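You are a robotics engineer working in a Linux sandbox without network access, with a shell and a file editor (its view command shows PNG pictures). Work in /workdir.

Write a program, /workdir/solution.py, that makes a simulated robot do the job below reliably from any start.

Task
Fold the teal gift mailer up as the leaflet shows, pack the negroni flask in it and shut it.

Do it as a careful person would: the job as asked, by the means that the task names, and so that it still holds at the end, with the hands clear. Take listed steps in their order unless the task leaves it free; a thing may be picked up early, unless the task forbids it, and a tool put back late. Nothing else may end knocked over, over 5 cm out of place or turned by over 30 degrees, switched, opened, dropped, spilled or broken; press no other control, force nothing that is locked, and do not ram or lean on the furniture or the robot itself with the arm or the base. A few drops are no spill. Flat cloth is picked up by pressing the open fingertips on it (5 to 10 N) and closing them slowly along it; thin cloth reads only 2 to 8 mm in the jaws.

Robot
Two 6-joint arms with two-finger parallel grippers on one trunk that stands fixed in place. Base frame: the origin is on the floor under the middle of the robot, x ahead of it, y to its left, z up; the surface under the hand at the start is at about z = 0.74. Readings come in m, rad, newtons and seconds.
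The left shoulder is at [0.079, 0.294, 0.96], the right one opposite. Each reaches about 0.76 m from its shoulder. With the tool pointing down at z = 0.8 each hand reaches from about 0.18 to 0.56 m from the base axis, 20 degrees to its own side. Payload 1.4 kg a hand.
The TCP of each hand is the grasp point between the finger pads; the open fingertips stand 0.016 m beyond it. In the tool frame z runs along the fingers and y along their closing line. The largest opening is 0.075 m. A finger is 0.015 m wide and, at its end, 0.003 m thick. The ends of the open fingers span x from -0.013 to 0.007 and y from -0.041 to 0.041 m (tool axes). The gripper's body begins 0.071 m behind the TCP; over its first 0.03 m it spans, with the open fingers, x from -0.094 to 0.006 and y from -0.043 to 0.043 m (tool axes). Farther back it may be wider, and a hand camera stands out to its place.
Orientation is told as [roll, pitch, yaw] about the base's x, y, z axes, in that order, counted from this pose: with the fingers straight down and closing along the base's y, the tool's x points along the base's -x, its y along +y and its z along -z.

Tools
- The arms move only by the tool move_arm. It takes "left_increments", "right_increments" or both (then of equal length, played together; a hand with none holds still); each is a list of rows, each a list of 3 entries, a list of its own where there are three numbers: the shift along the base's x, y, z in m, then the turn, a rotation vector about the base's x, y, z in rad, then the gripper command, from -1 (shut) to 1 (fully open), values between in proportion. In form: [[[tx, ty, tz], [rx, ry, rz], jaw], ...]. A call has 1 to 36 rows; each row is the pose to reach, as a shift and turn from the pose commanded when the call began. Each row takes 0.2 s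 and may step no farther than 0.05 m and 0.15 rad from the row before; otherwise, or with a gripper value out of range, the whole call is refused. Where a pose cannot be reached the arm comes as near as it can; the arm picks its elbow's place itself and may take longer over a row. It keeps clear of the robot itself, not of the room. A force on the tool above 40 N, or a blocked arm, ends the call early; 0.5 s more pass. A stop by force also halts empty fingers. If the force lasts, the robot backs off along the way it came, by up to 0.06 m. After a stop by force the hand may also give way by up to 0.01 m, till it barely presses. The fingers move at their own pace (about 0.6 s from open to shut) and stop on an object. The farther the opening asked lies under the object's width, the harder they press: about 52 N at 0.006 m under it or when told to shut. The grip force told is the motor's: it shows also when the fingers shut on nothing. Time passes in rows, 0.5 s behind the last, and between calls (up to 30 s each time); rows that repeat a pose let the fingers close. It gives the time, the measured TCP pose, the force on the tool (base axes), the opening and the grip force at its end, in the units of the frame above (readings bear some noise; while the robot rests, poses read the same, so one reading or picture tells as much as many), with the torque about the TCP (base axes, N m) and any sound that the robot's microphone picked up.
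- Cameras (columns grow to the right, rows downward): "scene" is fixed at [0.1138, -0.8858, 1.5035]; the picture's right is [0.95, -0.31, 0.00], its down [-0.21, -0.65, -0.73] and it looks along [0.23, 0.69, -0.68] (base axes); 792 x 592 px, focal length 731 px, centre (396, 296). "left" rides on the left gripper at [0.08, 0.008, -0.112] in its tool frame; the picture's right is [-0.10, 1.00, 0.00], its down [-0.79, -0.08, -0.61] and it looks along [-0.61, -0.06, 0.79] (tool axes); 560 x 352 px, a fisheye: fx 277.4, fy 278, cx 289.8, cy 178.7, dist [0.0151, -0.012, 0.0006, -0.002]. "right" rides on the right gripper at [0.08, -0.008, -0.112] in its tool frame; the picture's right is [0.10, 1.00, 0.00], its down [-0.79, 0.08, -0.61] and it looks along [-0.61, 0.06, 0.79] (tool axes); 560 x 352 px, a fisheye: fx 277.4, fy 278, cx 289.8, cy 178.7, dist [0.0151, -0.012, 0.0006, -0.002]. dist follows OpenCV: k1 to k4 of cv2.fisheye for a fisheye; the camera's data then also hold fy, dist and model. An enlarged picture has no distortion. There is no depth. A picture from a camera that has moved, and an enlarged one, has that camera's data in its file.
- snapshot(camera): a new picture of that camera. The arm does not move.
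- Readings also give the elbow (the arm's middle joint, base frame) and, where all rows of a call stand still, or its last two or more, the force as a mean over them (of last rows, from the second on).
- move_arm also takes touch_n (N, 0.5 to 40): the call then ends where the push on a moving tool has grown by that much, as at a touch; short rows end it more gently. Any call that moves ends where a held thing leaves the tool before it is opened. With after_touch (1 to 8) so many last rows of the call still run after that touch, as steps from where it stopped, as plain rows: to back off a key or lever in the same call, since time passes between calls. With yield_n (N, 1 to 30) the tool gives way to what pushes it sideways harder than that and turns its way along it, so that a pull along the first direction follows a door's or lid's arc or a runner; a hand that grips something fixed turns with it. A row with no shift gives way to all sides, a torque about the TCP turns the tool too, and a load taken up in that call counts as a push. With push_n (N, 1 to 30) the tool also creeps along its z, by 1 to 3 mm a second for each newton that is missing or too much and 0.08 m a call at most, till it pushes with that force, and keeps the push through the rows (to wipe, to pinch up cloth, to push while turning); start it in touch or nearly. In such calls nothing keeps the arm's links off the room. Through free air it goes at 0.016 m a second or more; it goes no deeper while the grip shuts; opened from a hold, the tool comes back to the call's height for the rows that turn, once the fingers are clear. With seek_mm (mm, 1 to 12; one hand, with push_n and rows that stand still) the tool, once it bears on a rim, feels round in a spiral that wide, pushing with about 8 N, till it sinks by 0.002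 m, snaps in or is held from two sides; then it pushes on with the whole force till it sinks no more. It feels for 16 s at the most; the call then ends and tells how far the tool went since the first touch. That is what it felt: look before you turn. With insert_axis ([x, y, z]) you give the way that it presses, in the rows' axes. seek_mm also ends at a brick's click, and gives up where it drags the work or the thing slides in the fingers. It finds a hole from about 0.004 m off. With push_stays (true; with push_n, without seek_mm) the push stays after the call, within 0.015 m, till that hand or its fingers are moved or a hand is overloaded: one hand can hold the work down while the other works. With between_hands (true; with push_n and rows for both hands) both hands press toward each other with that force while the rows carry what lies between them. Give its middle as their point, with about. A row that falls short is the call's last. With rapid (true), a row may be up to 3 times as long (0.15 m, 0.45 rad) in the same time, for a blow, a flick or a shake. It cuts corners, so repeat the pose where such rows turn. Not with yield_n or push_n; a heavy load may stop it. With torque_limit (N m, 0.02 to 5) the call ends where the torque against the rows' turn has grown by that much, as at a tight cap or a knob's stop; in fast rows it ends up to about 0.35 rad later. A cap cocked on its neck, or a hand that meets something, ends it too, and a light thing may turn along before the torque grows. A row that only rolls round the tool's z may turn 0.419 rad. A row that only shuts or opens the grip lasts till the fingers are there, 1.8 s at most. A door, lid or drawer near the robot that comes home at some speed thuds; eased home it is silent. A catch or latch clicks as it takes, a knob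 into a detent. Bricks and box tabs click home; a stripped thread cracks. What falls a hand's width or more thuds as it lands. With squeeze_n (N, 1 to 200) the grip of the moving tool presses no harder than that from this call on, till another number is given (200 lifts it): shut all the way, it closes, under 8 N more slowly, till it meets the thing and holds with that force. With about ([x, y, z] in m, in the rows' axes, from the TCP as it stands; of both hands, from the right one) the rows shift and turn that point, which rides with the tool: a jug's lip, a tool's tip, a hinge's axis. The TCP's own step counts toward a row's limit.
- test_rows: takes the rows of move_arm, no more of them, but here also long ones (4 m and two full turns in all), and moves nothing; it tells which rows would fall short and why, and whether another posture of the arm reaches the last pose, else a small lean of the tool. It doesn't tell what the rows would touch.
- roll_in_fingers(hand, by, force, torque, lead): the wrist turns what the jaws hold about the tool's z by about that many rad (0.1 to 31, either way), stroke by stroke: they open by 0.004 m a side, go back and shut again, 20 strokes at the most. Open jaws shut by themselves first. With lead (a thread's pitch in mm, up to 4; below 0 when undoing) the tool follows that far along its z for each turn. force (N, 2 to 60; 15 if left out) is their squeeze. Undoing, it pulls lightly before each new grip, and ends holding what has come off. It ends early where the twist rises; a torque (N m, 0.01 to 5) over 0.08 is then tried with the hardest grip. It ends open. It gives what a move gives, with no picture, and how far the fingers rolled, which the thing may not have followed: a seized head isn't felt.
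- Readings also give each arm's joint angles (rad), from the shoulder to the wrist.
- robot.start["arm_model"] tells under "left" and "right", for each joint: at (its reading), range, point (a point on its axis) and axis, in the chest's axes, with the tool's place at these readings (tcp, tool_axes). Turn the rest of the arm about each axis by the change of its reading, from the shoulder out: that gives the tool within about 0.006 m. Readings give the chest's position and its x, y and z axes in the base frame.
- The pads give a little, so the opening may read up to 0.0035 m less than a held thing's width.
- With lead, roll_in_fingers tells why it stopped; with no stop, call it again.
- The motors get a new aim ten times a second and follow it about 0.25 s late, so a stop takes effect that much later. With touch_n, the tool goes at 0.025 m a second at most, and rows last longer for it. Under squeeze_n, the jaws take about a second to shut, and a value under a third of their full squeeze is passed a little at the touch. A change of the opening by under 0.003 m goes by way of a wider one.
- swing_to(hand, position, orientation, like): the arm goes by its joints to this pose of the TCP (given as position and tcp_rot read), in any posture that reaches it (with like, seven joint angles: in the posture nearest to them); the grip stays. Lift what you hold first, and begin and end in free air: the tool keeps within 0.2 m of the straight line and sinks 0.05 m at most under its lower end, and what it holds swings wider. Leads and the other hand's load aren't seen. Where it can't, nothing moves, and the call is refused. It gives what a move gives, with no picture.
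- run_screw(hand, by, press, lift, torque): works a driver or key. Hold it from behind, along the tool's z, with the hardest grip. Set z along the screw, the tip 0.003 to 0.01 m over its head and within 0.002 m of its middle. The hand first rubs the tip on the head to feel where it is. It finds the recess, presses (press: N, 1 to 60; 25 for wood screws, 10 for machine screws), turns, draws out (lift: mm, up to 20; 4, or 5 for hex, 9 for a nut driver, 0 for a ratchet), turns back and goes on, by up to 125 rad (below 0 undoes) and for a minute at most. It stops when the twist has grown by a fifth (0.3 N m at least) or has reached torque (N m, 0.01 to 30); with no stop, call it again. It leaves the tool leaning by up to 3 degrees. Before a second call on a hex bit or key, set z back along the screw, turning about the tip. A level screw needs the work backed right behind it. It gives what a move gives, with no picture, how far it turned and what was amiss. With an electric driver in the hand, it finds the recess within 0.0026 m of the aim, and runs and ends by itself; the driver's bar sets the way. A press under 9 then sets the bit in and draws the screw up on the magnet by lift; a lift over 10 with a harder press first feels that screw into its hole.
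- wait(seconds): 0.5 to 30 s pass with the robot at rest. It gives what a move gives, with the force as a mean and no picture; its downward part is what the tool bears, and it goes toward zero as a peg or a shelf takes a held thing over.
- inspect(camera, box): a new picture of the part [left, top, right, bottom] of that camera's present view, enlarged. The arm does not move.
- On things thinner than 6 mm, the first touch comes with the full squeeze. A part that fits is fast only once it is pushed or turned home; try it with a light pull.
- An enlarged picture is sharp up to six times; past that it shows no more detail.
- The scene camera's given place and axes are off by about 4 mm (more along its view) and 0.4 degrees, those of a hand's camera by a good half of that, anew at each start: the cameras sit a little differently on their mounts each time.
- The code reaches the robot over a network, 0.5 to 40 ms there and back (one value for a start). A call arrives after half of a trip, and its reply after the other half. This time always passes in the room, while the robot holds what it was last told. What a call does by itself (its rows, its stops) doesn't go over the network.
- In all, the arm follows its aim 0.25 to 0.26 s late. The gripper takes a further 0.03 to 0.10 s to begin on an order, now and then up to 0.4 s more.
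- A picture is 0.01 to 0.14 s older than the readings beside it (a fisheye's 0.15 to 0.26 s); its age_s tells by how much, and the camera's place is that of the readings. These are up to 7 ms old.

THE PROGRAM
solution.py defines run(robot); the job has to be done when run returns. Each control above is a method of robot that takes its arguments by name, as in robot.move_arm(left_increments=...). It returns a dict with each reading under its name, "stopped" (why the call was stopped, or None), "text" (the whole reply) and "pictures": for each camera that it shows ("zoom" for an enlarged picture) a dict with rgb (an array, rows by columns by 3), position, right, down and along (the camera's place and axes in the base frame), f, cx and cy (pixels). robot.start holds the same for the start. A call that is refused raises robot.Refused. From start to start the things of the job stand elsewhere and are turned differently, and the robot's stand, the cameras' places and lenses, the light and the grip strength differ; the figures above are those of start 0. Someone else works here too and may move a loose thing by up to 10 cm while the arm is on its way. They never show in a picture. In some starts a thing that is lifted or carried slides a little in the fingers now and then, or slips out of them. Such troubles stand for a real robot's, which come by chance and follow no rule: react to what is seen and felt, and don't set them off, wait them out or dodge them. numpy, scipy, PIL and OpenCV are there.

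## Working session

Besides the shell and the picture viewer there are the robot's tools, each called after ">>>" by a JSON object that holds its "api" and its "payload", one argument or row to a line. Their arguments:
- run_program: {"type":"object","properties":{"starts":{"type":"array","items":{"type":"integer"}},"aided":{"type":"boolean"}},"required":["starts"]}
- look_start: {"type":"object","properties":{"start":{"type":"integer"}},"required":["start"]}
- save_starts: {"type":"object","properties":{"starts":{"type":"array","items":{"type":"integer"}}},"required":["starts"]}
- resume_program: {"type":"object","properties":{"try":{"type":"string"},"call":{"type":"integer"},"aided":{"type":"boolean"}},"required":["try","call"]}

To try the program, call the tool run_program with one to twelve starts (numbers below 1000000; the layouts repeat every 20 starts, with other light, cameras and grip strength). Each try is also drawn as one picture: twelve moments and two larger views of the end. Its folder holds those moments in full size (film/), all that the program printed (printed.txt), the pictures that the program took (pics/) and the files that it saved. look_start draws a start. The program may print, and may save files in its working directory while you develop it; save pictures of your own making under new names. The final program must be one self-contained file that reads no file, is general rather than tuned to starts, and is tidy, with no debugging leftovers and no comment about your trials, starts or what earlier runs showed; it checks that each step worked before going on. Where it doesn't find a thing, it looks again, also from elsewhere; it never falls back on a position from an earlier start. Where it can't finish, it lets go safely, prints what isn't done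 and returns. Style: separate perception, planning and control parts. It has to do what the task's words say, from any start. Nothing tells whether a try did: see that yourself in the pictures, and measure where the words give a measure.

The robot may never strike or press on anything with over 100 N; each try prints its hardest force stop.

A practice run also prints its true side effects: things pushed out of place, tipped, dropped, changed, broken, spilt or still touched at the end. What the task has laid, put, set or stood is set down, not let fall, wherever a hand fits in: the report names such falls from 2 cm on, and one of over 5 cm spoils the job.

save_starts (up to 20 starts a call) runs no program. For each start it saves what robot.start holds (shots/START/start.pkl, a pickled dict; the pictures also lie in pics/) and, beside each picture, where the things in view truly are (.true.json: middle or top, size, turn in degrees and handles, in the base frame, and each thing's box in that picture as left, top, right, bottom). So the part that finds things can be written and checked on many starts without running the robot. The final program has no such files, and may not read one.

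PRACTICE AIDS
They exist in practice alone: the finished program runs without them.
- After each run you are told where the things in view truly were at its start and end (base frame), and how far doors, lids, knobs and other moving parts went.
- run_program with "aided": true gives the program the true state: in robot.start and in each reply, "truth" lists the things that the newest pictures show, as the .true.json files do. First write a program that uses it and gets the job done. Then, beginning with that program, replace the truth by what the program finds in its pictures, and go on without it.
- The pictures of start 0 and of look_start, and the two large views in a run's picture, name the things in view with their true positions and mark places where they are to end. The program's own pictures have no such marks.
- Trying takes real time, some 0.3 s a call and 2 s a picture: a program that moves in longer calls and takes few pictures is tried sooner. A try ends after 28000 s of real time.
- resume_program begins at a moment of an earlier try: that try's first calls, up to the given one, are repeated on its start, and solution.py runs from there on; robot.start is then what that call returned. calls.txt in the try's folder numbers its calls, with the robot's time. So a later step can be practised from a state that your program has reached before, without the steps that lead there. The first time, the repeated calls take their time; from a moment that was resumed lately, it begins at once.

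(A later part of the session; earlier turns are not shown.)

>>> {"api": "run_program", "payload": {
  "starts": [0,2,3,10,7,19,18,5],
  "aided": true
}}

```text
start 0: the program ran to its end; ended at 273 s after 180 calls; force stops 0; side effects: none; picture: runs/077_start0/film.png
truly, at the start (base frame, m): teal gift mailer middle [0.29, -0.026, 0.741], turned -94.0 degrees; negroni flask middle [0.45, 0.341, 0.753], turned 97.0 degrees; teal gift mailer inside top [0.294, -0.026, 0.743], turned -94.0 degrees; teal gift mailer left inner wall middle [0.303, 0.156, 0.741], turned to 0.0 degrees (shut 90.0, open 0.0); teal gift mailer left wall top middle [0.301, 0.126, 0.741], turned to 0.0 degrees (shut 90.0, open 0.0); teal gift mailer left outer wall middle [0.299, 0.095, 0.741], turned to -0.0 degrees (shut 90.0, open 0.0); teal gift mailer left back ear middle [0.378, 0.082, 0.741], turned to 0.0 degrees (shut 90.0, open 0.0); teal gift mailer right outer wall middle [0.282, -0.146, 0.741], turned to -0.0 degrees (shut 90.0, open 0.0); teal gift mailer right front ear middle [0.203, -0.133, 0.741], turned to -0.0 degrees (shut 90.0, open 0.0); teal gift mailer front wall middle [0.209, -0.02, 0.741], turned to 0.0 degrees (shut 90.0, open 0.0); teal gift mailer left front ear middle [0.218, 0.093, 0.741], turned to -0.0 degrees (shut 90.0, open 0.0); teal gift mailer right wall top middle [0.28, -0.177, 0.741], turned to 0.0 degrees (shut 90.0, open 0.0); teal gift mailer left lid wing middle [0.459, 0.065, 0.741], turned to 0.0 degrees (shut 90.0, open 0.0); teal gift mailer right back ear middle [0.363, -0.144, 0.741], turned to 0.0 degrees (shut 90.0, open 0.0); teal gift mailer back wall middle [0.372, -0.031, 0.741], turned to -0.0 degrees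 (shut 90.0, open 0.0); teal gift mailer right inner wall middle [0.278, -0.207, 0.741], turned to 0.0 degrees (shut 90.0, open 0.0)
truly, at the end (base frame, m): teal gift mailer middle [0.382, 0.045, 0.742], turned -90.0 degrees; negroni flask middle [0.284, 0.44, 0.753], turned 90.0 degrees; teal gift mailer inside top [0.386, 0.045, 0.743], turned -90.0 degrees; teal gift mailer right front ear middle [0.325, -0.069, 0.767], turned to -1.3 degrees (shut 90.0, open 0.0); teal gift mailer left front ear middle [0.323, 0.158, 0.767], turned to -3.6 degrees (shut 90.0, open 0.0); teal gift mailer right wall top middle [0.382, -0.107, 0.742], turned to 1.0 degrees (shut 90.0, open 0.0); teal gift mailer right outer wall middle [0.382, -0.076, 0.742], turned to 0.4 degrees (shut 90.0, open 0.0); teal gift mailer left wall top middle [0.381, 0.197, 0.742], turned to 0.9 degrees (shut 90.0, open 0.0); teal gift mailer left outer wall middle [0.381, 0.166, 0.742], turned to 0.0 degrees (shut 90.0, open 0.0); teal gift mailer right inner wall middle [0.382, -0.137, 0.743], turned to 1.0 degrees (shut 90.0, open 0.0); teal gift mailer left inner wall middle [0.381, 0.227, 0.743], turned to 1.1 degrees (shut 90.0, open 0.0); teal gift mailer front wall middle [0.325, 0.045, 0.769], turned to 83.6 degrees (shut 90.0, open 0.0); teal gift mailer right back ear middle [0.462, -0.068, 0.742], turned to 1.1 degrees (shut 90.0, open 0.0); teal gift mailer left back ear middle [0.461, 0.159, 0.742], turned to 0.5 degrees (shut 90.0, open 0.0); teal gift mailer back wall middle [0.463, 0.045, 0.742], turned to 0.1 degrees (shut 90.0, open 0.0); teal gift mailer right lid wing middle [0.544, -0.056, 0.742], turned to 1.2 degrees (shut 90.0, open 0.0)
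truly, parts that move: teal gift mailer left inner wall turns from 90 (shut) to 0 (open) degrees: 0 at the start, -1.6 to 1.2 on the way, 1.1 at the end; teal gift mailer left wall top turns from 90 (shut) to 0 (open) degrees: 0 at the start, -1.6 to 3.1 on the way, 0.9 at the end; teal gift mailer left outer wall turns from 90 (shut) to 0 (open) degrees: -0 at the start, -3.9 to 0.5 on the way, 0 at the end; teal gift mailer left back ear turns from 90 (shut) to 0 (open) degrees: 0 at the start, 0 to 0.6 on the way, 0.5 at the end; teal gift mailer right outer wall turns from 90 (shut) to 0 (open) degrees: -0 at the start, -0 to 2.7 on the way, 0.4 at the end; teal gift mailer right front ear turns from 90 (shut) to 0 (open) degrees: -0 at the start, -13 to 0.2 on the way, -1.3 at the end; teal gift mailer front wall turns from 90 (shut) to 0 (open) degrees: 0 at the start, 0 to 141 on the way, 83.6 at the end; teal gift mailer left front ear turns from 90 (shut) to 0 (open) degrees: -0 at the start, -15.7 to 49.4 on the way, -3.6 at the end

start 2: the program ran to its end; ended at 105 s after 98 calls; force stops 2, the hardest at 40 N; side effects: none; picture: runs/077_start2/film.png
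truly, at the start (base frame, m): teal gift mailer middle [0.309, -0.126, 0.741], turned -106.0 degrees; negroni flask middle [0.425, 0.216, 0.753], turned -114.0 degrees; teal gift mailer inside top [0.313, -0.127, 0.743], turned -106.0 degrees; teal gift mailer right back ear middle [0.356, -0.257, 0.741], turned to 0.0 degrees (shut 90.0, open 0.0); teal gift mailer left inner wall middle [0.358, 0.049, 0.741], turned to 0.0 degrees (shut 90.0, open 0.0); teal gift mailer right lid wing middle [0.438, -0.268, 0.741], turned to 0.0 degrees (shut 90.0, open 0.0); teal gift mailer left wall top middle [0.35, 0.02, 0.741], turned to 0.0 degrees (shut 90.0, open 0.0); teal gift mailer back wall middle [0.388, -0.148, 0.741], turned to -0.0 degrees (shut 90.0, open 0.0); teal gift mailer left front ear middle [0.262, 0.005, 0.741], turned to -0.0 degrees (shut 90.0, open 0.0); teal gift mailer left outer wall middle [0.341, -0.01, 0.741], turned to -0.0 degrees (shut 90.0, open 0.0); teal gift mailer right outer wall middle [0.276, -0.243, 0.741], turned to -0.0 degrees (shut 90.0, open 0.0); teal gift mailer lid middle [0.464, -0.17, 0.741], turned to -0.0 degrees (shut 90.0, open 0.0); teal gift mailer right wall top middle [0.268, -0.273, 0.741], turned to 0.0 degrees (shut 90.0, open 0.0); teal gift mailer right inner wall middle [0.26, -0.302, 0.741], turned to 0.0 degrees (shut 90.0, open 0.0); teal gift mailer left back ear middle [0.417, -0.038, 0.741], turned to 0.0 degrees (shut 90.0, open 0.0); teal gift mailer tuck flap middle [0.538, -0.19, 0.741], turned to -0.0 degrees (shut 90.0, open 0.0)
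truly, at the end (base frame, m): teal gift mailer middle [0.382, 0.042, 0.741], turned -94.0 degrees; negroni flask middle [0.306, 0.436, 0.753], turned -91.0 degrees; teal gift mailer inside top [0.386, 0.042, 0.743], turned -94.0 degrees; teal gift mailer left outer wall middle [0.391, 0.163, 0.742], turned to 0.1 degrees (shut 90.0, open 0.0); teal gift mailer right outer wall middle [0.373, -0.079, 0.742], turned to 0.2 degrees (shut 90.0, open 0.0); teal gift mailer left wall top middle [0.393, 0.193, 0.742], turned to 0.1 degrees (shut 90.0, open 0.0); teal gift mailer right wall top middle [0.371, -0.11, 0.742], turned to -0.0 degrees (shut 90.0, open 0.0); teal gift mailer left front ear middle [0.31, 0.161, 0.742], turned to 0.4 degrees (shut 90.0, open 0.0); teal gift mailer right front ear middle [0.294, -0.065, 0.742], turned to 0.4 degrees (shut 90.0, open 0.0); teal gift mailer left inner wall middle [0.395, 0.223, 0.742], turned to 0.1 degrees (shut 90.0, open 0.0); teal gift mailer right inner wall middle [0.368, -0.14, 0.742], turned to 0.0 degrees (shut 90.0, open 0.0); teal gift mailer left back ear middle [0.47, 0.149, 0.742], turned to 0.5 degrees (shut 90.0, open 0.0); teal gift mailer right back ear middle [0.453, -0.077, 0.742], turned to 0.4 degrees (shut 90.0, open 0.0); teal gift mailer front wall middle [0.301, 0.048, 0.742], turned to 0.5 degrees (shut 90.0, open 0.0); teal gift mailer back wall middle [0.463, 0.036, 0.741], turned to -0.0 degrees (shut 90.0, open 0.0); teal gift mailer left lid wing middle [0.551, 0.132, 0.742], turned to 0.2 degrees (shut 90.0, open 0.0)
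truly, parts that move: teal gift mailer right back ear turns from 90 (shut) to 0 (open) degrees: 0 at the start, 0 to 0.4 on the way, 0.4 at the end; teal gift mailer left inner wall turns from 90 (shut) to 0 (open) degrees: 0 at the start, 0 to 0.1 on the way, 0.1 at the end; teal gift mailer right lid wing turns from 90 (shut) to 0 (open) degrees: 0 at the start, 0 to 0.3 on the way, 0.3 at the end; teal gift mailer left wall top turns from 90 (shut) to 0 (open) degrees: 0 at the start, -0.1 to 0.2 on the way, 0.1 at the end; teal gift mailer back wall turns from 90 (shut) to 0 (open) degrees: -0 at the start, -0 to 0.1 on the way, -0 at the end; teal gift mailer left front ear turns from 90 (shut) to 0 (open) degrees: -0 at the start, -0 to 0.4 on the way, 0.4 at the end; teal gift mailer left outer wall turns from 90 (shut) to 0 (open) degrees: -0 at the start, -0 to 0.3 on the way, 0.1 at the end; teal gift mailer right outer wall turns from 90 (shut) to 0 (open) degrees: -0 at the start, -0 to 0.5 on the way, 0.2 at the end

start 3: the program ran to its end; ended at 109 s after 107 calls; force stops 1, the hardest at 40 N; side effects: none; picture: runs/077_start3/film.png
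truly, at the start (base frame, m): teal gift mailer middle [0.431, -0.011, 0.741], turned -53.0 degrees; negroni flask middle [0.429, 0.241, 0.753], turned -36.0 degrees; teal gift mailer inside top [0.434, -0.008, 0.743], turned -53.0 degrees; teal gift mailer front wall middle [0.366, -0.06, 0.741], turned to 0.0 degrees (shut 90.0, open 0.0); teal gift mailer left front ear middle [0.299, 0.032, 0.741], turned to -0.0 degrees (shut 90.0, open 0.0); teal gift mailer right front ear middle [0.435, -0.15, 0.741], turned to -0.0 degrees (shut 90.0, open 0.0); teal gift mailer left inner wall middle [0.322, 0.135, 0.741], turned to 0.0 degrees (shut 90.0, open 0.0); teal gift mailer left outer wall middle [0.359, 0.086, 0.741], turned to -0.0 degrees (shut 90.0, open 0.0); teal gift mailer left wall top middle [0.34, 0.11, 0.741], turned to 0.0 degrees (shut 90.0, open 0.0); teal gift mailer right outer wall middle [0.504, -0.108, 0.741], turned to -0.0 degrees (shut 90.0, open 0.0); teal gift mailer right wall top middle [0.523, -0.132, 0.741], turned to 0.0 degrees (shut 90.0, open 0.0); teal gift mailer back wall middle [0.497, 0.038, 0.741], turned to -0.0 degrees (shut 90.0, open 0.0); teal gift mailer left back ear middle [0.427, 0.128, 0.741], turned to 0.0 degrees (shut 90.0, open 0.0); teal gift mailer right inner wall middle [0.541, -0.156, 0.741], turned to 0.0 degrees (shut 90.0, open 0.0); teal gift mailer right back ear middle [0.564, -0.053, 0.741], turned to 0.0 degrees (shut 90.0, open 0.0); teal gift mailer left lid wing middle [0.5, 0.168, 0.741], turned to 0.0 degrees (shut 90.0, open 0.0)
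truly, at the end (base frame, m): teal gift mailer middle [0.396, 0.044, 0.742], turned -81.0 degrees; negroni flask middle [0.348, 0.424, 0.753], turned -90.0 degrees; teal gift mailer inside top [0.4, 0.045, 0.743], turned -81.0 degrees; teal gift mailer left outer wall middle [0.377, 0.164, 0.742], turned to 0.5 degrees (shut 90.0, open 0.0); teal gift mailer right outer wall middle [0.416, -0.075, 0.742], turned to 0.4 degrees (shut 90.0, open 0.0); teal gift mailer left wall top middle [0.372, 0.194, 0.742], turned to -0.1 degrees (shut 90.0, open 0.0); teal gift mailer right wall top middle [0.421, -0.105, 0.742], turned to -0.0 degrees (shut 90.0, open 0.0); teal gift mailer left front ear middle [0.299, 0.144, 0.742], turned to 0.1 degrees (shut 90.0, open 0.0); teal gift mailer right front ear middle [0.335, -0.08, 0.742], turned to 0.5 degrees (shut 90.0, open 0.0); teal gift mailer left inner wall middle [0.367, 0.224, 0.742], turned to -0.0 degrees (shut 90.0, open 0.0); teal gift mailer right inner wall middle [0.426, -0.135, 0.742], turned to 0.0 degrees (shut 90.0, open 0.0); teal gift mailer left back ear middle [0.457, 0.169, 0.742], turned to 0.5 degrees (shut 90.0, open 0.0); teal gift mailer right back ear middle [0.494, -0.055, 0.742], turned to 0.4 degrees (shut 90.0, open 0.0); teal gift mailer front wall middle [0.316, 0.031, 0.742], turned to 0.4 degrees (shut 90.0, open 0.0); teal gift mailer back wall middle [0.477, 0.058, 0.741], turned to -0.0 degrees (shut 90.0, open 0.0); teal gift mailer left lid wing middle [0.54, 0.171, 0.742], turned to 0.3 degrees (shut 90.0, open 0.0)
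truly, parts that move: teal gift mailer front wall turns from 90 (shut) to 0 (open) degrees: 0 at the start, 0 to 0.5 on the way, 0.4 at the end; teal gift mailer left front ear turns from 90 (shut) to 0 (open) degrees: -0 at the start, -0 to 0.1 on the way, 0.1 at the end; teal gift mailer right front ear turns from 90 (shut) to 0 (open) degrees: -0 at the start, -0 to 0.5 on the way, 0.5 at the end; teal gift mailer left inner wall turns from 90 (shut) to 0 (open) degrees: 0 at the start, 0 to 0 on the way, -0 at the end; teal gift mailer left outer wall turns from 90 (shut) to 0 (open) degrees: -0 at the start, -0 to 0.7 on the way, 0.5 at the end; teal gift mailer left wall top turns from 90 (shut) to 0 (open) degrees: 0 at the start, -0.1 to 0 on the way, -0.1 at the end; teal gift mailer right outer wall turns from 90 (shut) to 0 (open) degrees: -0 at the start, -0 to 0.6 on the way, 0.4 at the end; teal gift mailer right wall top turns from 90 (shut) to 0 (open) degrees: 0 at the start, 0 to 0 on the way, -0 at the end

start 10: the program ran to its end; ended at 277 s after 181 calls; force stops 2, the hardest at 40 N; side effects: none; picture: runs/077_start10/film.png
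truly, at the start (base frame, m): teal gift mailer middle [0.29, -0.128, 0.741], turned -106.0 degrees; negroni flask middle [0.362, 0.191, 0.753], turned -131.0 degrees; teal gift mailer inside top [0.294, -0.129, 0.743], turned -106.0 degrees; teal gift mailer left front ear middle [0.244, 0.003, 0.741], turned to -0.0 degrees (shut 90.0, open 0.0); teal gift mailer left inner wall middle [0.339, 0.048, 0.741], turned to 0.0 degrees (shut 90.0, open 0.0); teal gift mailer left wall top middle [0.331, 0.018, 0.741], turned to 0.0 degrees (shut 90.0, open 0.0); teal gift mailer left outer wall middle [0.323, -0.011, 0.741], turned to -0.0 degrees (shut 90.0, open 0.0); teal gift mailer right back ear middle [0.337, -0.259, 0.741], turned to 0.0 degrees (shut 90.0, open 0.0); teal gift mailer left back ear middle [0.398, -0.04, 0.741], turned to 0.0 degrees (shut 90.0, open 0.0); teal gift mailer right outer wall middle [0.257, -0.244, 0.741], turned to -0.0 degrees (shut 90.0, open 0.0); teal gift mailer right wall top middle [0.249, -0.274, 0.741], turned to 0.0 degrees (shut 90.0, open 0.0); teal gift mailer front wall middle [0.212, -0.106, 0.741], turned to 0.0 degrees (shut 90.0, open 0.0); teal gift mailer right inner wall middle [0.241, -0.303, 0.741], turned to 0.0 degrees (shut 90.0, open 0.0); teal gift mailer back wall middle [0.369, -0.15, 0.741], turned to -0.0 degrees (shut 90.0, open 0.0); teal gift mailer right lid wing middle [0.419, -0.27, 0.741], turned to 0.0 degrees (shut 90.0, open 0.0); teal gift mailer right front ear middle [0.182, -0.215, 0.741], turned to -0.0 degrees (shut 90.0, open 0.0)
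truly, at the end (base frame, m): teal gift mailer middle [0.375, 0.047, 0.742], turned -89.0 degrees; negroni flask middle [0.55, 0.381, 0.753], turned -59.0 degrees; teal gift mailer inside top [0.379, 0.047, 0.743], turned -89.0 degrees; teal gift mailer right front ear middle [0.321, -0.068, 0.767], turned to -0.9 degrees (shut 90.0, open 0.0); teal gift mailer left front ear middle [0.314, 0.159, 0.767], turned to -3.5 degrees (shut 90.0, open 0.0); teal gift mailer right wall top middle [0.379, -0.105, 0.742], turned to 0.9 degrees (shut 90.0, open 0.0); teal gift mailer right outer wall middle [0.378, -0.074, 0.742], turned to 0.4 degrees (shut 90.0, open 0.0); teal gift mailer right inner wall middle [0.38, -0.135, 0.743], turned to 1.0 degrees (shut 90.0, open 0.0); teal gift mailer left wall top middle [0.372, 0.199, 0.742], turned to 1.3 degrees (shut 90.0, open 0.0); teal gift mailer left outer wall middle [0.372, 0.168, 0.742], turned to 0.0 degrees (shut 90.0, open 0.0); teal gift mailer left inner wall middle [0.371, 0.229, 0.743], turned to 0.6 degrees (shut 90.0, open 0.0); teal gift mailer front wall middle [0.318, 0.045, 0.769], turned to 83.4 degrees (shut 90.0, open 0.0); teal gift mailer right back ear middle [0.458, -0.065, 0.742], turned to 1.2 degrees (shut 90.0, open 0.0); teal gift mailer left back ear middle [0.453, 0.162, 0.742], turned to 0.4 degrees (shut 90.0, open 0.0); teal gift mailer back wall middle [0.457, 0.049, 0.742], turned to 0.1 degrees (shut 90.0, open 0.0); teal gift mailer right lid wing middle [0.54, -0.051, 0.742], turned to 1.2 degrees (shut 90.0, open 0.0)
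truly, parts that move: teal gift mailer left front ear turns from 90 (shut) to 0 (open) degrees: -0 at the start, -14.5 to 50 on the way, -3.5 at the end; teal gift mailer left inner wall turns from 90 (shut) to 0 (open) degrees: 0 at the start, -1.5 to 0.7 on the way, 0.6 at the end; teal gift mailer left wall top turns from 90 (shut) to 0 (open) degrees: 0 at the start, -1.6 to 1.3 on the way, 1.3 at the end; teal gift mailer left outer wall turns from 90 (shut) to 0 (open) degrees: -0 at the start, -1.8 to 0.4 on the way, 0 at the end; teal gift mailer right back ear turns from 90 (shut) to 0 (open) degrees: 0 at the start, 0 to 1.3 on the way, 1.2 at the end; teal gift mailer left back ear turns from 90 (shut) to 0 (open) degrees: 0 at the start, 0 to 0.4 on the way, 0.4 at the end; teal gift mailer right outer wall turns from 90 (shut) to 0 (open) degrees: -0 at the start, -0 to 2.7 on the way, 0.4 at the end; teal gift mailer right wall top turns from 90 (shut) to 0 (open) degrees: 0 at the start, 0 to 1.5 on the way, 0.9 at the end

start 7: the program ran to its end; ended at 130 s after 122 calls; force stops 3, the hardest at 40 N; side effects: none; picture: runs/077_start7/film.png
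truly, at the start (base frame, m): teal gift mailer middle [0.293, 0.015, 0.741], turned -43.0 degrees; negroni flask middle [0.306, 0.305, 0.753], turned -49.0 degrees; teal gift mailer inside top [0.296, 0.018, 0.743], turned -43.0 degrees; teal gift mailer front wall middle [0.238, -0.045, 0.741], turned to 0.0 degrees (shut 90.0, open 0.0); teal gift mailer left lid wing middle [0.328, 0.203, 0.741], turned to 0.0 degrees (shut 90.0, open 0.0); teal gift mailer right front ear middle [0.322, -0.121, 0.741], turned to -0.0 degrees (shut 90.0, open 0.0); teal gift mailer right outer wall middle [0.382, -0.067, 0.741], turned to -0.0 degrees (shut 90.0, open 0.0); teal gift mailer back wall middle [0.349, 0.075, 0.741], turned to -0.0 degrees (shut 90.0, open 0.0); teal gift mailer left back ear middle [0.264, 0.151, 0.741], turned to 0.0 degrees (shut 90.0, open 0.0); teal gift mailer left front ear middle [0.155, 0.033, 0.741], turned to -0.0 degrees (shut 90.0, open 0.0); teal gift mailer right wall top middle [0.405, -0.088, 0.741], turned to 0.0 degrees (shut 90.0, open 0.0); teal gift mailer left outer wall middle [0.204, 0.097, 0.741], turned to -0.0 degrees (shut 90.0, open 0.0); teal gift mailer right back ear middle [0.431, -0.003, 0.741], turned to 0.0 degrees (shut 90.0, open 0.0); teal gift mailer right inner wall middle [0.427, -0.109, 0.741], turned to 0.0 degrees (shut 90.0, open 0.0); teal gift mailer left wall top middle [0.181, 0.118, 0.741], turned to -0.0 degrees (shut 90.0, open 0.0); teal gift mailer lid middle [0.403, 0.133, 0.741], turned to -0.0 degrees (shut 90.0, open 0.0)
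truly, at the end (base frame, m): teal gift mailer middle [0.404, 0.048, 0.741], turned -84.0 degrees; negroni flask middle [0.323, 0.432, 0.753], turned -91.0 degrees; teal gift mailer inside top [0.408, 0.048, 0.743], turned -84.0 degrees; teal gift mailer left outer wall middle [0.392, 0.168, 0.742], turned to 0.0 degrees (shut 90.0, open 0.0); teal gift mailer right outer wall middle [0.416, -0.073, 0.742], turned to 0.4 degrees (shut 90.0, open 0.0); teal gift mailer right front ear middle [0.336, -0.073, 0.742], turned to 0.1 degrees (shut 90.0, open 0.0); teal gift mailer left wall top middle [0.388, 0.199, 0.742], turned to -0.1 degrees (shut 90.0, open 0.0); teal gift mailer right wall top middle [0.419, -0.103, 0.742], turned to -0.1 degrees (shut 90.0, open 0.0); teal gift mailer left back ear middle [0.472, 0.169, 0.742], turned to 0.5 degrees (shut 90.0, open 0.0); teal gift mailer front wall middle [0.323, 0.04, 0.742], turned to 0.6 degrees (shut 90.0, open 0.0); teal gift mailer left front ear middle [0.313, 0.153, 0.742], turned to 0.1 degrees (shut 90.0, open 0.0); teal gift mailer back wall middle [0.485, 0.056, 0.742], turned to 0.0 degrees (shut 90.0, open 0.0); teal gift mailer left inner wall middle [0.385, 0.229, 0.742], turned to -0.0 degrees (shut 90.0, open 0.0); teal gift mailer right inner wall middle [0.423, -0.133, 0.742], turned to -0.0 degrees (shut 90.0, open 0.0); teal gift mailer right back ear middle [0.495, -0.057, 0.742], turned to 0.6 degrees (shut 90.0, open 0.0); teal gift mailer left lid wing middle [0.555, 0.166, 0.742], turned to 0.4 degrees (shut 90.0, open 0.0)
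truly, parts that move: teal gift mailer front wall turns from 90 (shut) to 0 (open) degrees: 0 at the start, 0 to 0.6 on the way, 0.6 at the end; teal gift mailer left lid wing turns from 90 (shut) to 0 (open) degrees: 0 at the start, 0 to 0.4 on the way, 0.4 at the end; teal gift mailer right front ear turns from 90 (shut) to 0 (open) degrees: -0 at the start, -0 to 0.1 on the way, 0.1 at the end; teal gift mailer right outer wall turns from 90 (shut) to 0 (open) degrees: -0 at the start, -0 to 0.8 on the way, 0.4 at the end; teal gift mailer back wall turns from 90 (shut) to 0 (open) degrees: -0 at the start, -0 to 0.1 on the way, 0 at the end; teal gift mailer left back ear turns from 90 (shut) to 0 (open) degrees: 0 at the start, 0 to 0.5 on the way, 0.5 at the end; teal gift mailer left front ear turns from 90 (shut) to 0 (open) degrees: -0 at the start, -0 to 0.1 on the way, 0.1 at the end; teal gift mailer right wall top turns from 90 (shut) to 0 (open) degrees: 0 at the start, -0.1 to 0 on the way, -0.1 at the end

start 19: the program ran to its end; ended at 268 s after 177 calls; force stops 1, the hardest at 40 N; side effects: none; picture: runs/077_start19/film.png
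truly, at the start (base frame, m): teal gift mailer middle [0.297, -0.099, 0.741], turned -123.0 degrees; negroni flask middle [0.605, 0.027, 0.753], turned 45.0 degrees; teal gift mailer inside top [0.301, -0.102, 0.743], turned -123.0 degrees; teal gift mailer right back ear middle [0.304, -0.238, 0.741], turned to 0.0 degrees (shut 90.0, open 0.0); teal gift mailer back wall middle [0.366, -0.144, 0.741], turned to -0.0 degrees (shut 90.0, open 0.0); teal gift mailer right lid wing middle [0.379, -0.273, 0.741], turned to 0.0 degrees (shut 90.0, open 0.0); teal gift mailer lid middle [0.433, -0.187, 0.741], turned to -0.0 degrees (shut 90.0, open 0.0); teal gift mailer right outer wall middle [0.232, -0.201, 0.741], turned to -0.0 degrees (shut 90.0, open 0.0); teal gift mailer right wall top middle [0.215, -0.227, 0.741], turned to 0.0 degrees (shut 90.0, open 0.0); teal gift mailer right inner wall middle [0.199, -0.253, 0.741], turned to 0.0 degrees (shut 90.0, open 0.0); teal gift mailer tuck flap middle [0.497, -0.228, 0.741], turned to -0.0 degrees (shut 90.0, open 0.0); teal gift mailer left back ear middle [0.426, -0.047, 0.741], turned to 0.0 degrees (shut 90.0, open 0.0); teal gift mailer left lid wing middle [0.489, -0.101, 0.741], turned to 0.0 degrees (shut 90.0, open 0.0); teal gift mailer right front ear middle [0.169, -0.152, 0.741], turned to -0.0 degrees (shut 90.0, open 0.0); teal gift mailer front wall middle [0.229, -0.056, 0.741], turned to 0.0 degrees (shut 90.0, open 0.0); door lever middle [0.502, 0.589, 1.021], turned to -0.0 degrees (shut 0.0, open 40.0)
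truly, at the end (base frame, m): teal gift mailer middle [0.391, 0.01, 0.742], turned -91.0 degrees; negroni flask middle [0.61, 0.298, 0.753], turned 91.0 degrees; teal gift mailer inside top [0.395, 0.01, 0.743], turned -91.0 degrees; teal gift mailer right front ear middle [0.33, -0.102, 0.767], turned to -1.2 degrees (shut 90.0, open 0.0); teal gift mailer left front ear middle [0.338, 0.125, 0.768], turned to 5.7 degrees (shut 90.0, open 0.0); teal gift mailer right wall top middle [0.388, -0.141, 0.742], turned to 0.9 degrees (shut 90.0, open 0.0); teal gift mailer right outer wall middle [0.388, -0.111, 0.742], turned to 0.5 degrees (shut 90.0, open 0.0); teal gift mailer right inner wall middle [0.387, -0.172, 0.743], turned to 1.0 degrees (shut 90.0, open 0.0); teal gift mailer left wall top middle [0.394, 0.162, 0.742], turned to 1.3 degrees (shut 90.0, open 0.0); teal gift mailer left outer wall middle [0.394, 0.131, 0.742], turned to 0.0 degrees (shut 90.0, open 0.0); teal gift mailer left inner wall middle [0.395, 0.193, 0.743], turned to 0.5 degrees (shut 90.0, open 0.0); teal gift mailer front wall middle [0.333, 0.012, 0.769], turned to 81.3 degrees (shut 90.0, open 0.0); teal gift mailer right back ear middle [0.469, -0.105, 0.742], turned to 1.2 degrees (shut 90.0, open 0.0); teal gift mailer left back ear middle [0.474, 0.122, 0.742], turned to 0.3 degrees (shut 90.0, open 0.0); teal gift mailer back wall middle [0.473, 0.009, 0.742], turned to 0.2 degrees (shut 90.0, open 0.0); teal gift mailer right lid wing middle [0.551, -0.095, 0.742], turned to 1.2 degrees (shut 90.0, open 0.0)
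truly, parts that move: teal gift mailer right back ear turns from 90 (shut) to 0 (open) degrees: 0 at the start, 0 to 1.3 on the way, 1.2 at the end; teal gift mailer back wall turns from 90 (shut) to 0 (open) degrees: -0 at the start, -0 to 2.4 on the way, 0.2 at the end; teal gift mailer right lid wing turns from 90 (shut) to 0 (open) degrees: 0 at the start, 0 to 1.4 on the way, 1.2 at the end; teal gift mailer lid turns from 90 (shut) to 0 (open) degrees: -0 at the start, -0.2 to 0.3 on the way, -0.1 at the end; teal gift mailer right outer wall turns from 90 (shut) to 0 (open) degrees: -0 at the start, -0 to 2.7 on the way, 0.5 at the end; teal gift mailer right wall top turns from 90 (shut) to 0 (open) degrees: 0 at the start, 0 to 1.4 on the way, 0.9 at the end; teal gift mailer right inner wall turns from 90 (shut) to 0 (open) degrees: 0 at the start, 0 to 1.3 on the way, 1 at the end; teal gift mailer tuck flap turns from 90 (shut) to 0 (open) degrees: -0 at the start, -0 to -0 on the way, -0 at the end

start 18: the program ran to its end; ended at 558 s after 264 calls; force stops 0; side effects: none; picture: runs/077_start18/film.png
truly, at the start (base frame, m): teal gift mailer middle [0.426, -0.072, 0.741], turned -131.0 degrees; negroni flask middle [0.61, 0.149, 0.753], turned -22.0 degrees; teal gift mailer inside top [0.429, -0.075, 0.743], turned -131.0 degrees; teal gift mailer right outer wall middle [0.347, -0.164, 0.741], turned to -0.0 degrees (shut 90.0, open 0.0); teal gift mailer right wall top middle [0.327, -0.187, 0.741], turned to 0.0 degrees (shut 90.0, open 0.0); teal gift mailer right inner wall middle [0.307, -0.21, 0.741], turned to 0.0 degrees (shut 90.0, open 0.0); teal gift mailer right back ear middle [0.413, -0.211,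 0.741], turned to 0.0 degrees (shut 90.0, open 0.0); teal gift mailer right front ear middle [0.291, -0.106, 0.741], turned to -0.0 degrees (shut 90.0, open 0.0); teal gift mailer back wall middle [0.488, -0.126, 0.741], turned to -0.0 degrees (shut 90.0, open 0.0); teal gift mailer right lid wing middle [0.483, -0.255, 0.741], turned to 0.0 degrees (shut 90.0, open 0.0); teal gift mailer front wall middle [0.365, -0.019, 0.741], turned to 0.0 degrees (shut 90.0, open 0.0); teal gift mailer lid middle [0.549, -0.178, 0.741], turned to -0.0 degrees (shut 90.0, open 0.0); teal gift mailer left outer wall middle [0.505, 0.019, 0.741], turned to -0.0 degrees (shut 90.0, open 0.0); teal gift mailer left back ear middle [0.561, -0.039, 0.741], turned to 0.0 degrees (shut 90.0, open 0.0); teal gift mailer left front ear middle [0.44, 0.066, 0.741], turned to -0.0 degrees (shut 90.0, open 0.0); teal gift mailer tuck flap middle [0.606, -0.227, 0.741], turned to -0.0 degrees (shut 90.0, open 0.0)
truly, at the end (base frame, m): teal gift mailer middle [0.419, -0.077, 0.741], turned -128.0 degrees; negroni flask middle [0.564, 0.161, 0.753], turned -22.0 degrees; teal gift mailer inside top [0.423, -0.08, 0.743], turned -128.0 degrees; teal gift mailer left inner wall middle [0.532, 0.066, 0.742], turned to 0.0 degrees (shut 90.0, open 0.0); teal gift mailer left wall top middle [0.513, 0.042, 0.742], turned to 0.0 degrees (shut 90.0, open 0.0); teal gift mailer right inner wall middle [0.307, -0.22, 0.742], turned to -0.0 degrees (shut 90.0, open 0.0); teal gift mailer right wall top middle [0.326, -0.197, 0.742], turned to -0.0 degrees (shut 90.0, open 0.0); teal gift mailer left front ear middle [0.427, 0.061, 0.742], turned to -0.0 degrees (shut 90.0, open 0.0); teal gift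 mailer left outer wall middle [0.494, 0.018, 0.742], turned to 0.0 degrees (shut 90.0, open 0.0); teal gift mailer right outer wall middle [0.345, -0.172, 0.742], turned to 0.0 degrees (shut 90.0, open 0.0); teal gift mailer right front ear middle [0.286, -0.117, 0.742], turned to 0.0 degrees (shut 90.0, open 0.0); teal gift mailer right back ear middle [0.412, -0.216, 0.742], turned to 0.0 degrees (shut 90.0, open 0.0); teal gift mailer left back ear middle [0.553, -0.038, 0.742], turned to 0.0 degrees (shut 90.0, open 0.0); teal gift mailer front wall middle [0.356, -0.027, 0.741], turned to -0.0 degrees (shut 90.0, open 0.0); teal gift mailer right lid wing middle [0.484, -0.258, 0.742], turned to 0.0 degrees (shut 90.0, open 0.0); teal gift mailer back wall middle [0.484, -0.128, 0.741], turned to -0.0 degrees (shut 90.0, open 0.0)
truly, parts that move: teal gift mailer right outer wall turns from 90 (shut) to 0 (open) degrees: -0 at the start, -0 to -0 on the way, 0 at the end; teal gift mailer right wall top turns from 90 (shut) to 0 (open) degrees: 0 at the start, 0 to 0 on the way, -0 at the end; teal gift mailer right inner wall turns from 90 (shut) to 0 (open) degrees: 0 at the start, 0 to 0 on the way, -0 at the end; teal gift mailer right back ear turns from 90 (shut) to 0 (open) degrees: 0 at the start, 0 to 0 on the way, 0 at the end; teal gift mailer right front ear turns from 90 (shut) to 0 (open) degrees: -0 at the start, -0 to -0 on the way, 0 at the end; teal gift mailer back wall turns from 90 (shut) to 0 (open) degrees: -0 at the start, -0 to -0 on the way, -0 at the end; teal gift mailer right lid wing turns from 90 (shut) to 0 (open) degrees: 0 at the start, 0 to 0 on the way, 0 at the end; teal gift mailer front wall turns from 90 (shut) to 0 (open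) degrees: 0 at the start, 0 to 0 on the way, -0 at the end

start 5: the program ran to its end; ended at 275 s after 178 calls; force stops 0; side effects: none; picture: runs/077_start5/film.png
truly, at the start (base frame, m): teal gift mailer middle [0.244, 0.042, 0.741], turned -101.0 degrees; negroni flask middle [0.391, 0.204, 0.753], turned 153.0 degrees; teal gift mailer inside top [0.248, 0.041, 0.743], turned -101.0 degrees; teal gift mailer back wall middle [0.324, 0.026, 0.741], turned to -0.0 degrees (shut 90.0, open 0.0); teal gift mailer right back ear middle [0.302, -0.085, 0.741], turned to 0.0 degrees (shut 90.0, open 0.0); teal gift mailer right outer wall middle [0.221, -0.077, 0.741], turned to -0.0 degrees (shut 90.0, open 0.0); teal gift mailer right wall top middle [0.216, -0.107, 0.741], turned to 0.0 degrees (shut 90.0, open 0.0); teal gift mailer front wall middle [0.164, 0.057, 0.741], turned to -0.0 degrees (shut 90.0, open 0.0); teal gift mailer lid middle [0.403, 0.012, 0.741], turned to -0.0 degrees (shut 90.0, open 0.0); teal gift mailer right lid wing middle [0.384, -0.089, 0.741], turned to 0.0 degrees (shut 90.0, open 0.0); teal gift mailer left inner wall middle [0.278, 0.221, 0.741], turned to 0.0 degrees (shut 90.0, open 0.0); teal gift mailer right front ear middle [0.144, -0.055, 0.741], turned to -0.0 degrees (shut 90.0, open 0.0); teal gift mailer right inner wall middle [0.21, -0.137, 0.741], turned to 0.0 degrees (shut 90.0, open 0.0); teal gift mailer left wall top middle [0.272, 0.191, 0.741], turned to 0.0 degrees (shut 90.0, open 0.0); teal gift mailer left back ear middle [0.344, 0.138, 0.741], turned to -0.0 degrees (shut 90.0, open 0.0); teal gift mailer left outer wall middle [0.267, 0.161, 0.741], turned to 0.0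 degrees (shut 90.0, open 0.0)
truly, at the end (base frame, m): teal gift mailer middle [0.377, 0.044, 0.742], turned -89.0 degrees; negroni flask middle [0.307, 0.435, 0.753], turned -90.0 degrees; teal gift mailer inside top [0.381, 0.044, 0.743], turned -89.0 degrees; teal gift mailer left front ear middle [0.318, 0.157, 0.767], turned to -3.3 degrees (shut 90.0, open 0.0); teal gift mailer right front ear middle [0.32, -0.07, 0.767], turned to -5.5 degrees (shut 90.0, open 0.0); teal gift mailer right wall top middle [0.379, -0.108, 0.742], turned to 1.0 degrees (shut 90.0, open 0.0); teal gift mailer left wall top middle [0.375, 0.196, 0.742], turned to 0.9 degrees (shut 90.0, open 0.0); teal gift mailer right outer wall middle [0.378, -0.077, 0.742], turned to 0.3 degrees (shut 90.0, open 0.0); teal gift mailer left outer wall middle [0.376, 0.165, 0.742], turned to 0.0 degrees (shut 90.0, open 0.0); teal gift mailer right inner wall middle [0.379, -0.138, 0.743], turned to 1.1 degrees (shut 90.0, open 0.0); teal gift mailer left inner wall middle [0.375, 0.226, 0.743], turned to 1.0 degrees (shut 90.0, open 0.0); teal gift mailer front wall middle [0.321, 0.043, 0.769], turned to 84.8 degrees (shut 90.0, open 0.0); teal gift mailer right back ear middle [0.458, -0.069, 0.742], turned to 1.2 degrees (shut 90.0, open 0.0); teal gift mailer left back ear middle [0.456, 0.158, 0.742], turned to 0.7 degrees (shut 90.0, open 0.0); teal gift mailer back wall middle [0.459, 0.045, 0.742], turned to 0.1 degrees (shut 90.0, open 0.0); teal gift mailer right lid wing middle [0.54, -0.056, 0.742], turned to 1.2 degrees (shut 90.0, open 0.0)
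truly, parts that move: teal gift mailer back wall turns from 90 (shut) to 0 (open) degrees: -0 at the start, -0 to 1.1 on the way, 0.1 at the end; teal gift mailer right back ear turns from 90 (shut) to 0 (open) degrees: 0 at the start, 0 to 1.3 on the way, 1.2 at the end; teal gift mailer right outer wall turns from 90 (shut) to 0 (open) degrees: -0 at the start, -0 to 2.7 on the way, 0.3 at the end; teal gift mailer right wall top turns from 90 (shut) to 0 (open) degrees: 0 at the start, 0 to 1.4 on the way, 1 at the end; teal gift mailer front wall turns from 90 (shut) to 0 (open) degrees: -0 at the start, -0 to 142.4 on the way, 84.8 at the end; teal gift mailer lid turns from 90 (shut) to 0 (open) degrees: -0 at the start, -0.3 to 0.4 on the way, -0.1 at the end; teal gift mailer right lid wing turns from 90 (shut) to 0 (open) degrees: 0 at the start, 0 to 1.4 on the way, 1.2 at the end; teal gift mailer left inner wall turns from 90 (shut) to 0 (open) degrees: 0 at the start, -1.6 to 1.1 on the way, 1 at the end
```

```bash
cd /workdir && cat > sm.sh <<'E'
#!/bin/bash
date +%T; for d in runs/$1_start*; do echo == $d; grep -E '^(#### (STOP|DONE)|## FAIL|  !!)' $d/dev.txt | cut -c1-150|head -${2:-14}; grep '^#### step' $d/dev.txt | awk '{printf "%s:%s ",$3,$(NF-1)}' | sed 's/t=//g'; echo; done
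E
chmod +x sm.sh; ./sm.sh 077
```

```text
14:33:47
== runs/077_start0
## FAIL 179 crease_front the card does not stay folded
#### STOPPED 5 crease the front wall the card does not stay folded
0:0 1:9 2:27 3:64 4:90 5:140 
== runs/077_start10
  !! 126 move_arm ['stopped in row 2 (right hand): the force on the tool passed its limit at 40 N (the readings are from after the stop); the commande
## FAIL 126 crease_front>push an arm was stopped on its way
  !! 138 move_arm ['stopped in row 2 (right hand): the force on the tool passed its limit at 40 N (the readings are from after the stop); the commande
## FAIL 138 crease_front>push an arm was stopped on its way
## FAIL 180 crease_front the card does not stay folded
#### STOPPED 5 crease the front wall the card does not stay folded
0:0 1:9 2:31 3:70 4:95 5:146 
== runs/077_start18
## FAIL 51 park_flask>take_flask the flask cannot be gripped
## FAIL 93 park_flask>take_flask the flask cannot be gripped
## FAIL 135 park_flask>take_flask the flask cannot be gripped
## FAIL 177 park_flask>take_flask the flask cannot be gripped
## FAIL 219 park_flask>take_flask the flask cannot be gripped
## FAIL 261 park_flask>take_flask the flask cannot be gripped
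## FAIL 263 park_flask the flask stays in the way
#### STOPPED 1 move the flask aside the flask stays in the way
0:0 1:10 
== runs/077_start19
  !! 140 move_arm ['stopped in row 2 (right hand): the force on the tool passed its limit at 40 N (the readings are from after the stop); the commande
## FAIL 140 crease_front>push an arm was stopped on its way
## FAIL 176 crease_front the card does not stay folded
#### STOPPED 5 crease the front wall the card does not stay folded
0:0 1:10 2:30 3:69 4:94 5:143 
== runs/077_start2
  !! 53 move_arm ['stopped in row 3 (right hand): the force on the tool passed its limit at 40 N (the readings are from after the stop); the commanded
## FAIL 53 bring_blank>drag_blank>slide an arm was stopped on its way
  !! 66 move_arm ['stopped in row 2 (left hand): the force on the tool passed its limit at 40 N (the readings are from after the stop); the commanded 
## FAIL 66 bring_blank>drag_blank>slide an arm was stopped on its way
## FAIL 97 calibrate>swing>swing the left hand cannot reach its work
#### STOPPED 3 measure the arms the left hand cannot reach its work
0:0 1:9 2:28 3:94 
== runs/077_start3
  !! 55 move_arm ['stopped in row 1 (right hand): the force on the tool passed its limit at 40 N (the readings are from after the stop); the commanded
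## FAIL 55 bring_blank>drag_blank>slide an arm was stopped on its way
## FAIL 106 calibrate>swing>swing the right hand cannot reach its work
#### STOPPED 3 measure the arms the right hand cannot reach its work
0:0 1:9 2:28 3:97 
== runs/077_start5
## FAIL 177 crease_front the card does not stay folded
#### STOPPED 5 crease the front wall the card does not stay folded
0:0 1:9 2:32 3:66 4:91 5:140 
== runs/077_start7
  !! 56 move_arm ['stopped in row 3 (right hand): the force on the tool passed its limit at 40 N (the readings are from after the stop); the commanded
## FAIL 56 bring_blank>drag_blank>slide an arm was stopped on its way
  !! 70 move_arm ['stopped in row 4 (right hand): the force on the tool passed its limit at 40 N (the readings are from after the stop); the commanded
## FAIL 70 bring_blank>drag_blank>slide an arm was stopped on its way
  !! 84 move_arm ['stopped in row 3 (right hand): the force on the tool passed its limit at 40 N (the readings are from after the stop); the commanded
## FAIL 84 bring_blank>drag_blank>slide an arm was stopped on its way
## FAIL 121 bring_blank the blank does not follow the fingers
#### STOPPED 2 pull the blank into reach the blank does not follow the fingers
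0:0 1:9 2:28 
```

```bash
cd /workdir && for s in 2 7; do sed -n '/step 2/,/step 3/p' runs/077_start$s/dev.txt | grep -E 'slide|bear' | grep -v FAIL | sed 's/drag_blank>//; s/ o0.0//g' | cut -c1-130 | head -16; echo; done;  sed -n '/step 5/,$p' runs/077_start10/dev.txt | grep -E 'push|bear|fit' | grep -v FAIL| cut -c1-130 | head -24; sed -n '/step 1/,$p' runs/077_start18/dev.txt | grep -v feel_down | cut -c1-130 | head -24
```

```text
32 bear  l[-10,70,6] e[-0,0,-1] F[3,2,17] r[10,71,7] e[0,0,-0] F[-2,-1,9] |  (309,-126,-16.0) 
33 slide  l[-16,96,6] e[7,-8,-0] F[2,-5,12] r[3,45,7] e[-1,8,0] F[-1,-6,9] |  (308,-108,-16.0) 
34 slide  l[-28,128,6] e[8,-8,-0] F[2,-5,11] r[-3,6,7] e[-2,3,0] F[-2,-4,4] |  (308,-79,-15.0) 
35 slide  l[-43,162,6] e[6,-7,-0] F[1,-5,12] r[-7,-36,7] e[-0,-4,0] F[-2,-3,4] |  (306,-47,-13.0) 
36 slide  l[-57,194,6] e[5,-7,-0] F[0,-6,10] r[-9,-76,8] e[3,-10,1] F[-3,-2,1] |  (303,-19,-12.0) 
37 slide  l[-70,228,6] e[5,-5,0] F[0,-4,8] r[-18,-109,8] e[-0,-8,-1] F[-1,-2,1] |  (299,12,-12.0) 
38 slide  l[-41,240,7] e[-7,-4,1] F[-6,0,10] r[29,-114,7] e[6,-2,-0] F[-4,-1,6] |  (323,15,-13.0) 
39 slide  l[-4,253,7] e[-9,-2,0] F[-7,1,11] r[65,-123,7] e[2,0,0] F[-5,-2,8] |  (355,15,-14.0) 
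40 slide  l[0,254,8] e[-5,-1,1] F[-4,-0,5] r[66,-122,7] e[3,1,-0] F[3,1,8] |  (357,15,-15.0) 
41 slide  l[8,256,9] e[2,1,0] F[-3,1,5] r[65,-123,7] e[2,-0,0] F[-1,-1,9] |  (358,15,-15.0) 
42 bear  l[8,255,8] e[0,-1,-0] F[-2,2,3] r[65,-123,8] e[-0,0,1] F[3,2,5] |  (358,15,-15.0) 
52 bear  l[-30,71,6] e[-0,0,-1] F[-1,1,14] r[-10,72,6] e[0,1,-1] F[-0,-5,15] |  (358,15,-16.0) 
53 slide  l[-33,76,8] e[0,0,0] F[-2,1,2] r[-11,63,7] e[0,-0,0] F[1,2,2] |  (357,20,-14.0) 
64 bear  l[-29,72,6] e[-0,0,-1] F[-0,4,19] r[-10,75,6] e[1,1,-1] F[2,-0,14] |  (356,17,-14.0) 
65 slide  l[-42,88,6] e[9,-6,-0] F[3,-3,12] r[-11,57,7] e[-9,15,1] F[-4,-6,12] |  (354,29,-11.0) 
66 slide  l[-38,85,8] e[0,0,0] F[0,-0,0] r[-6,53,7] e[0,-0,0] F[4,2,3] |  (355,32,-8.0) 

34 bear  l[99,69,-2] e[0,1,-1] F[1,1,17] r[40,66,2] e[-1,-0,-1] F[-2,-3,13] |  (293,15,47.0) 
35 slide  l[116,55,-1] e[-5,11,1] F[-7,1,9] r[37,66,2] e[7,-1,0] F[4,3,12] |  (294,15,46.0) 
36 slide  l[136,21,-0] e[1,2,1] F[-5,1,6] r[28,65,2] e[11,2,-0] F[6,1,13] |  (292,16,42.0) 
37 slide  l[139,-7,0] e[-1,0,0] F[-6,3,5] r[15,59,2] e[12,6,0] F[6,-0,13] |  (286,18,37.0) 
38 slide  l[174,-47,0] e[1,-3,0] F[-5,0,5] r[31,86,2] e[-5,-4,0] F[-7,-0,7] |  (307,20,35.0) 
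39 slide  l[210,-81,0] e[3,-0,-0] F[-6,-1,7] r[64,122,1] e[-6,-5,-1] F[-6,-1,10] |  (349,22,35.0) 
40 slide  l[210,-82,0] e[3,-1,-0] F[1,0,8] r[67,126,2] e[-3,-1,1] F[-5,-2,8] |  (350,22,35.0) 
41 bear  l[208,-81,1] e[-2,0,1] F[-3,2,6] r[68,126,2] e[1,-0,0] F[-1,2,2] |  (350,22,35.0) 
54 bear  l[23,69,-2] e[0,1,-1] F[-0,2,17] r[-23,68,1] e[-1,0,-0] F[2,-1,16] |  (350,22,35.0) 
55 slide  l[45,72,-1] e[-4,3,1] F[-6,-3,7] r[-28,54,2] e[7,5,1] F[6,-2,8] |  (349,29,31.0) 
56 slide  l[66,71,-0] e[0,0,0] F[3,-1,4] r[-32,33,4] e[0,-0,0] F[3,-0,5] |  (346,42,23.0) 
69 bear  l[4,73,-2] e[-0,1,-1] F[-0,3,18] r[-24,68,1] e[-1,-0,-2] F[-0,-4,15] |  (346,41,23.0) 
70 slide  l[27,74,-0] e[0,0,0] F[0,0,2] r[-31,56,4] e[0,-0,0] F[2,-1,5] |  (344,46,19.0) 
83 bear  l[0,73,-2] e[-1,1,-1] F[-1,3,20] r[-28,71,1] e[-1,-0,-1] F[1,-3,16] |  (344,45,19.0) 
84 slide  l[15,75,-0] e[0,0,0] F[2,-1,2] r[-31,65,4] e[0,-0,0] F[1,-2,6] o0.1 |  (344,48,17.0) 
97 bear  l[-0,73,-2] e[-1,1,-1] F[2,1,14] r[-25,71,1] e[-1,0,-1] F[3,-2,16] |  (343,47,17.0) 

## 117 fit (378,48,-0.1) front=72 Lfear=9.4 a=0.89 1s
122 hold>bear  r[36,-5,2] e[-4,2,-4] F[5,-4,22] o0.0 |  (375,44,0.0) 
124 push  l[-67,18,45] e[-0,-2,1] F[-2,-0,-4] o0.0 | front=78 (375,44,0.0) 
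125 push  l[-49,20,46] e[1,-0,1] F[-3,1,2] o0.0 | front=102 (375,44,0.0) 
126 push  l[-38,20,38] e[0,0,0] F[-0,0,1] o0.0 | front=117 Lfear=2.6 (378,44,0.0) 
## 131 fit (386,52,-1.9) front=71 Lfear=7.5 a=0.87 2s
134 hold>bear  r[36,-2,3] e[-4,1,-4] F[2,-6,23] o0.0 |  (383,47,-2.0) 
136 push  l[-67,19,43] e[-1,-1,-1] F[-0,0,-4] o0.0 | front=77 (382,47,-2.0) 
137 push  l[-50,20,45] e[0,-0,-1] F[-4,2,2] o0.0 | front=101 (382,47,-2.0) 
138 push  l[-36,19,41] e[0,0,0] F[-0,-1,-1] o0.0 | front=119 Lfear=2.2 (385,47,-2.0) 
## 143 fit (393,55,-4.3) front=71 Lfear=7.3 a=0.90 3s
## 149 fit (380,51,1.3) front=72 Lfear=6.4 Rinner=3.2 a=0.89 1s
153 hold>bear  r[33,-4,3] e[-3,1,-3] F[3,-4,20] o0.0 |  (376,46,1.0) 
155 push  l[-65,17,47] e[1,-3,3] F[-0,-1,-4] o0.0 | front=81 (376,47,1.0) 
156 push  l[-50,19,45] e[-1,-1,-0] F[-4,0,1] o0.0 | front=100 (376,47,1.0) 
157 push  l[-37,21,39] e[-2,1,-2] F[-5,0,2] o0.0 | front=120 Lfear=1.5 (376,47,1.0) 
158 push  l[-27,21,32] e[-2,1,-3] F[-9,2,8] o0.0 | front=136 Lfear=-1.9 Rfear=-2.6 (376,47,1.0) 
159 bear  l[-26,22,30] e[1,1,-2] F[-7,-0,7] o0.0 | front=139 Lfear=-9.3 Rfear=-8.5 (376,47,1.0) 
## 165 fit (380,50,1.4) front=80 Lwing=-3.7 a=0.87 2s
168 hold>bear  r[33,-3,2] e[-5,1,-5] F[6,-5,22] o0.0 |  (376,47,1.0) 
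170 push  l[-65,19,46] e[1,-1,2] F[-1,-1,-2] o0.0 |  (376,47,1.0) 
171 push  l[-49,19,47] e[0,-1,1] F[-4,1,3] o0.0 | front=102 (376,47,1.0) 
172 push  l[-34,21,42] e[1,1,1] F[-5,0,2] o0.0 | front=122 (376,47,1.0) 
173 push  l[-25,21,34] e[-0,1,-0] F[-8,3,8] o0.0 | front=137 Lfear=-3.7 Rfear=-3.6 (376,47,1.0) 
#### step 1 move the flask aside t=10 real=27
10 take_flask>coax_flask>swing  l[-5,278,81] e[-0,-1,-1] F[-5,1,0] o0.0 |  (426,-72,-41.0) 
11 take_flask>coax_flask  l[-8,277,38] e[-4,-2,-4] F[-0,1,2] o0.0 |  (426,-72,-41.0) 
17 take_flask>coax_flask>bear  l[6,283,29] e[4,2,-1] F[1,-1,12] o0.0 |  (426,-72,-41.0) 
18 take_flask>coax_flask>slide  l[-47,258,29] e[2,1,0] F[3,-0,8] o0.0 |  (420,-77,-38.0) 
19 take_flask>coax_flask>lift  l[-44,259,71] e[2,1,2] F[1,-1,-2] o0.0 |  (419,-77,-38.0) 
20 take_flask>swing  l[-83,302,89] e[0,0,-1] F[-2,-0,-1] o75.1 |  (419,-77,-38.0) 
## flask 1 None
22 take_flask>seek_flask>swing  l[-249,244,215] e[-1,-0,-0] F[3,-0,3] o75.1 r[-6,167,201] e[0,-1,1] F[-2,-1,-1] o75.1 |  (419,-77,
## flask 1 (563,161,69.0)
25 take_flask>swing  l[-74,307,89] e[-2,-1,-1] F[-7,1,0] o75.1 |  (419,-77,-38.0) 
## flask 1 None
27 take_flask>seek_flask>swing  l[-248,245,214] e[0,0,-1] F[4,-0,1] o75.1 r[-6,167,200] e[1,-0,-0] F[3,0,1] o75.1 |  (419,-77,-38.
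## flask 1 (564,161,68.9)
30 take_flask>swing  l[-72,308,90] e[-1,-1,-0] F[-8,1,-1] o75.1 |  (419,-77,-38.0) 
## flask 1 None
32 take_flask>seek_flask>swing  l[-248,244,215] e[-0,-0,0] F[4,-1,2] o75.1 r[-6,167,200] e[-0,-0,0] F[1,-0,-0] o75.1 |  (419,-77,-
## flask 1 (564,161,68.4)
35 take_flask>swing  l[-71,309,90] e[-1,-0,0] F[-7,1,-0] o75.1 |  (419,-77,-38.0) 
## flask 1 None
37 take_flask>seek_flask>swing  l[-249,244,215] e[-1,0,0] F[2,0,2] o75.1 r[-7,168,200] e[-1,0,-0] F[-1,-1,-0] o75.1 |  (419,-77,-3
## flask 1 (564,161,68.9)
40 take_flask>swing  l[-71,309,90] e[0,0,0] F[1,0,1] o75.1 |  (419,-77,-38.0) 
## flask 1 None
```

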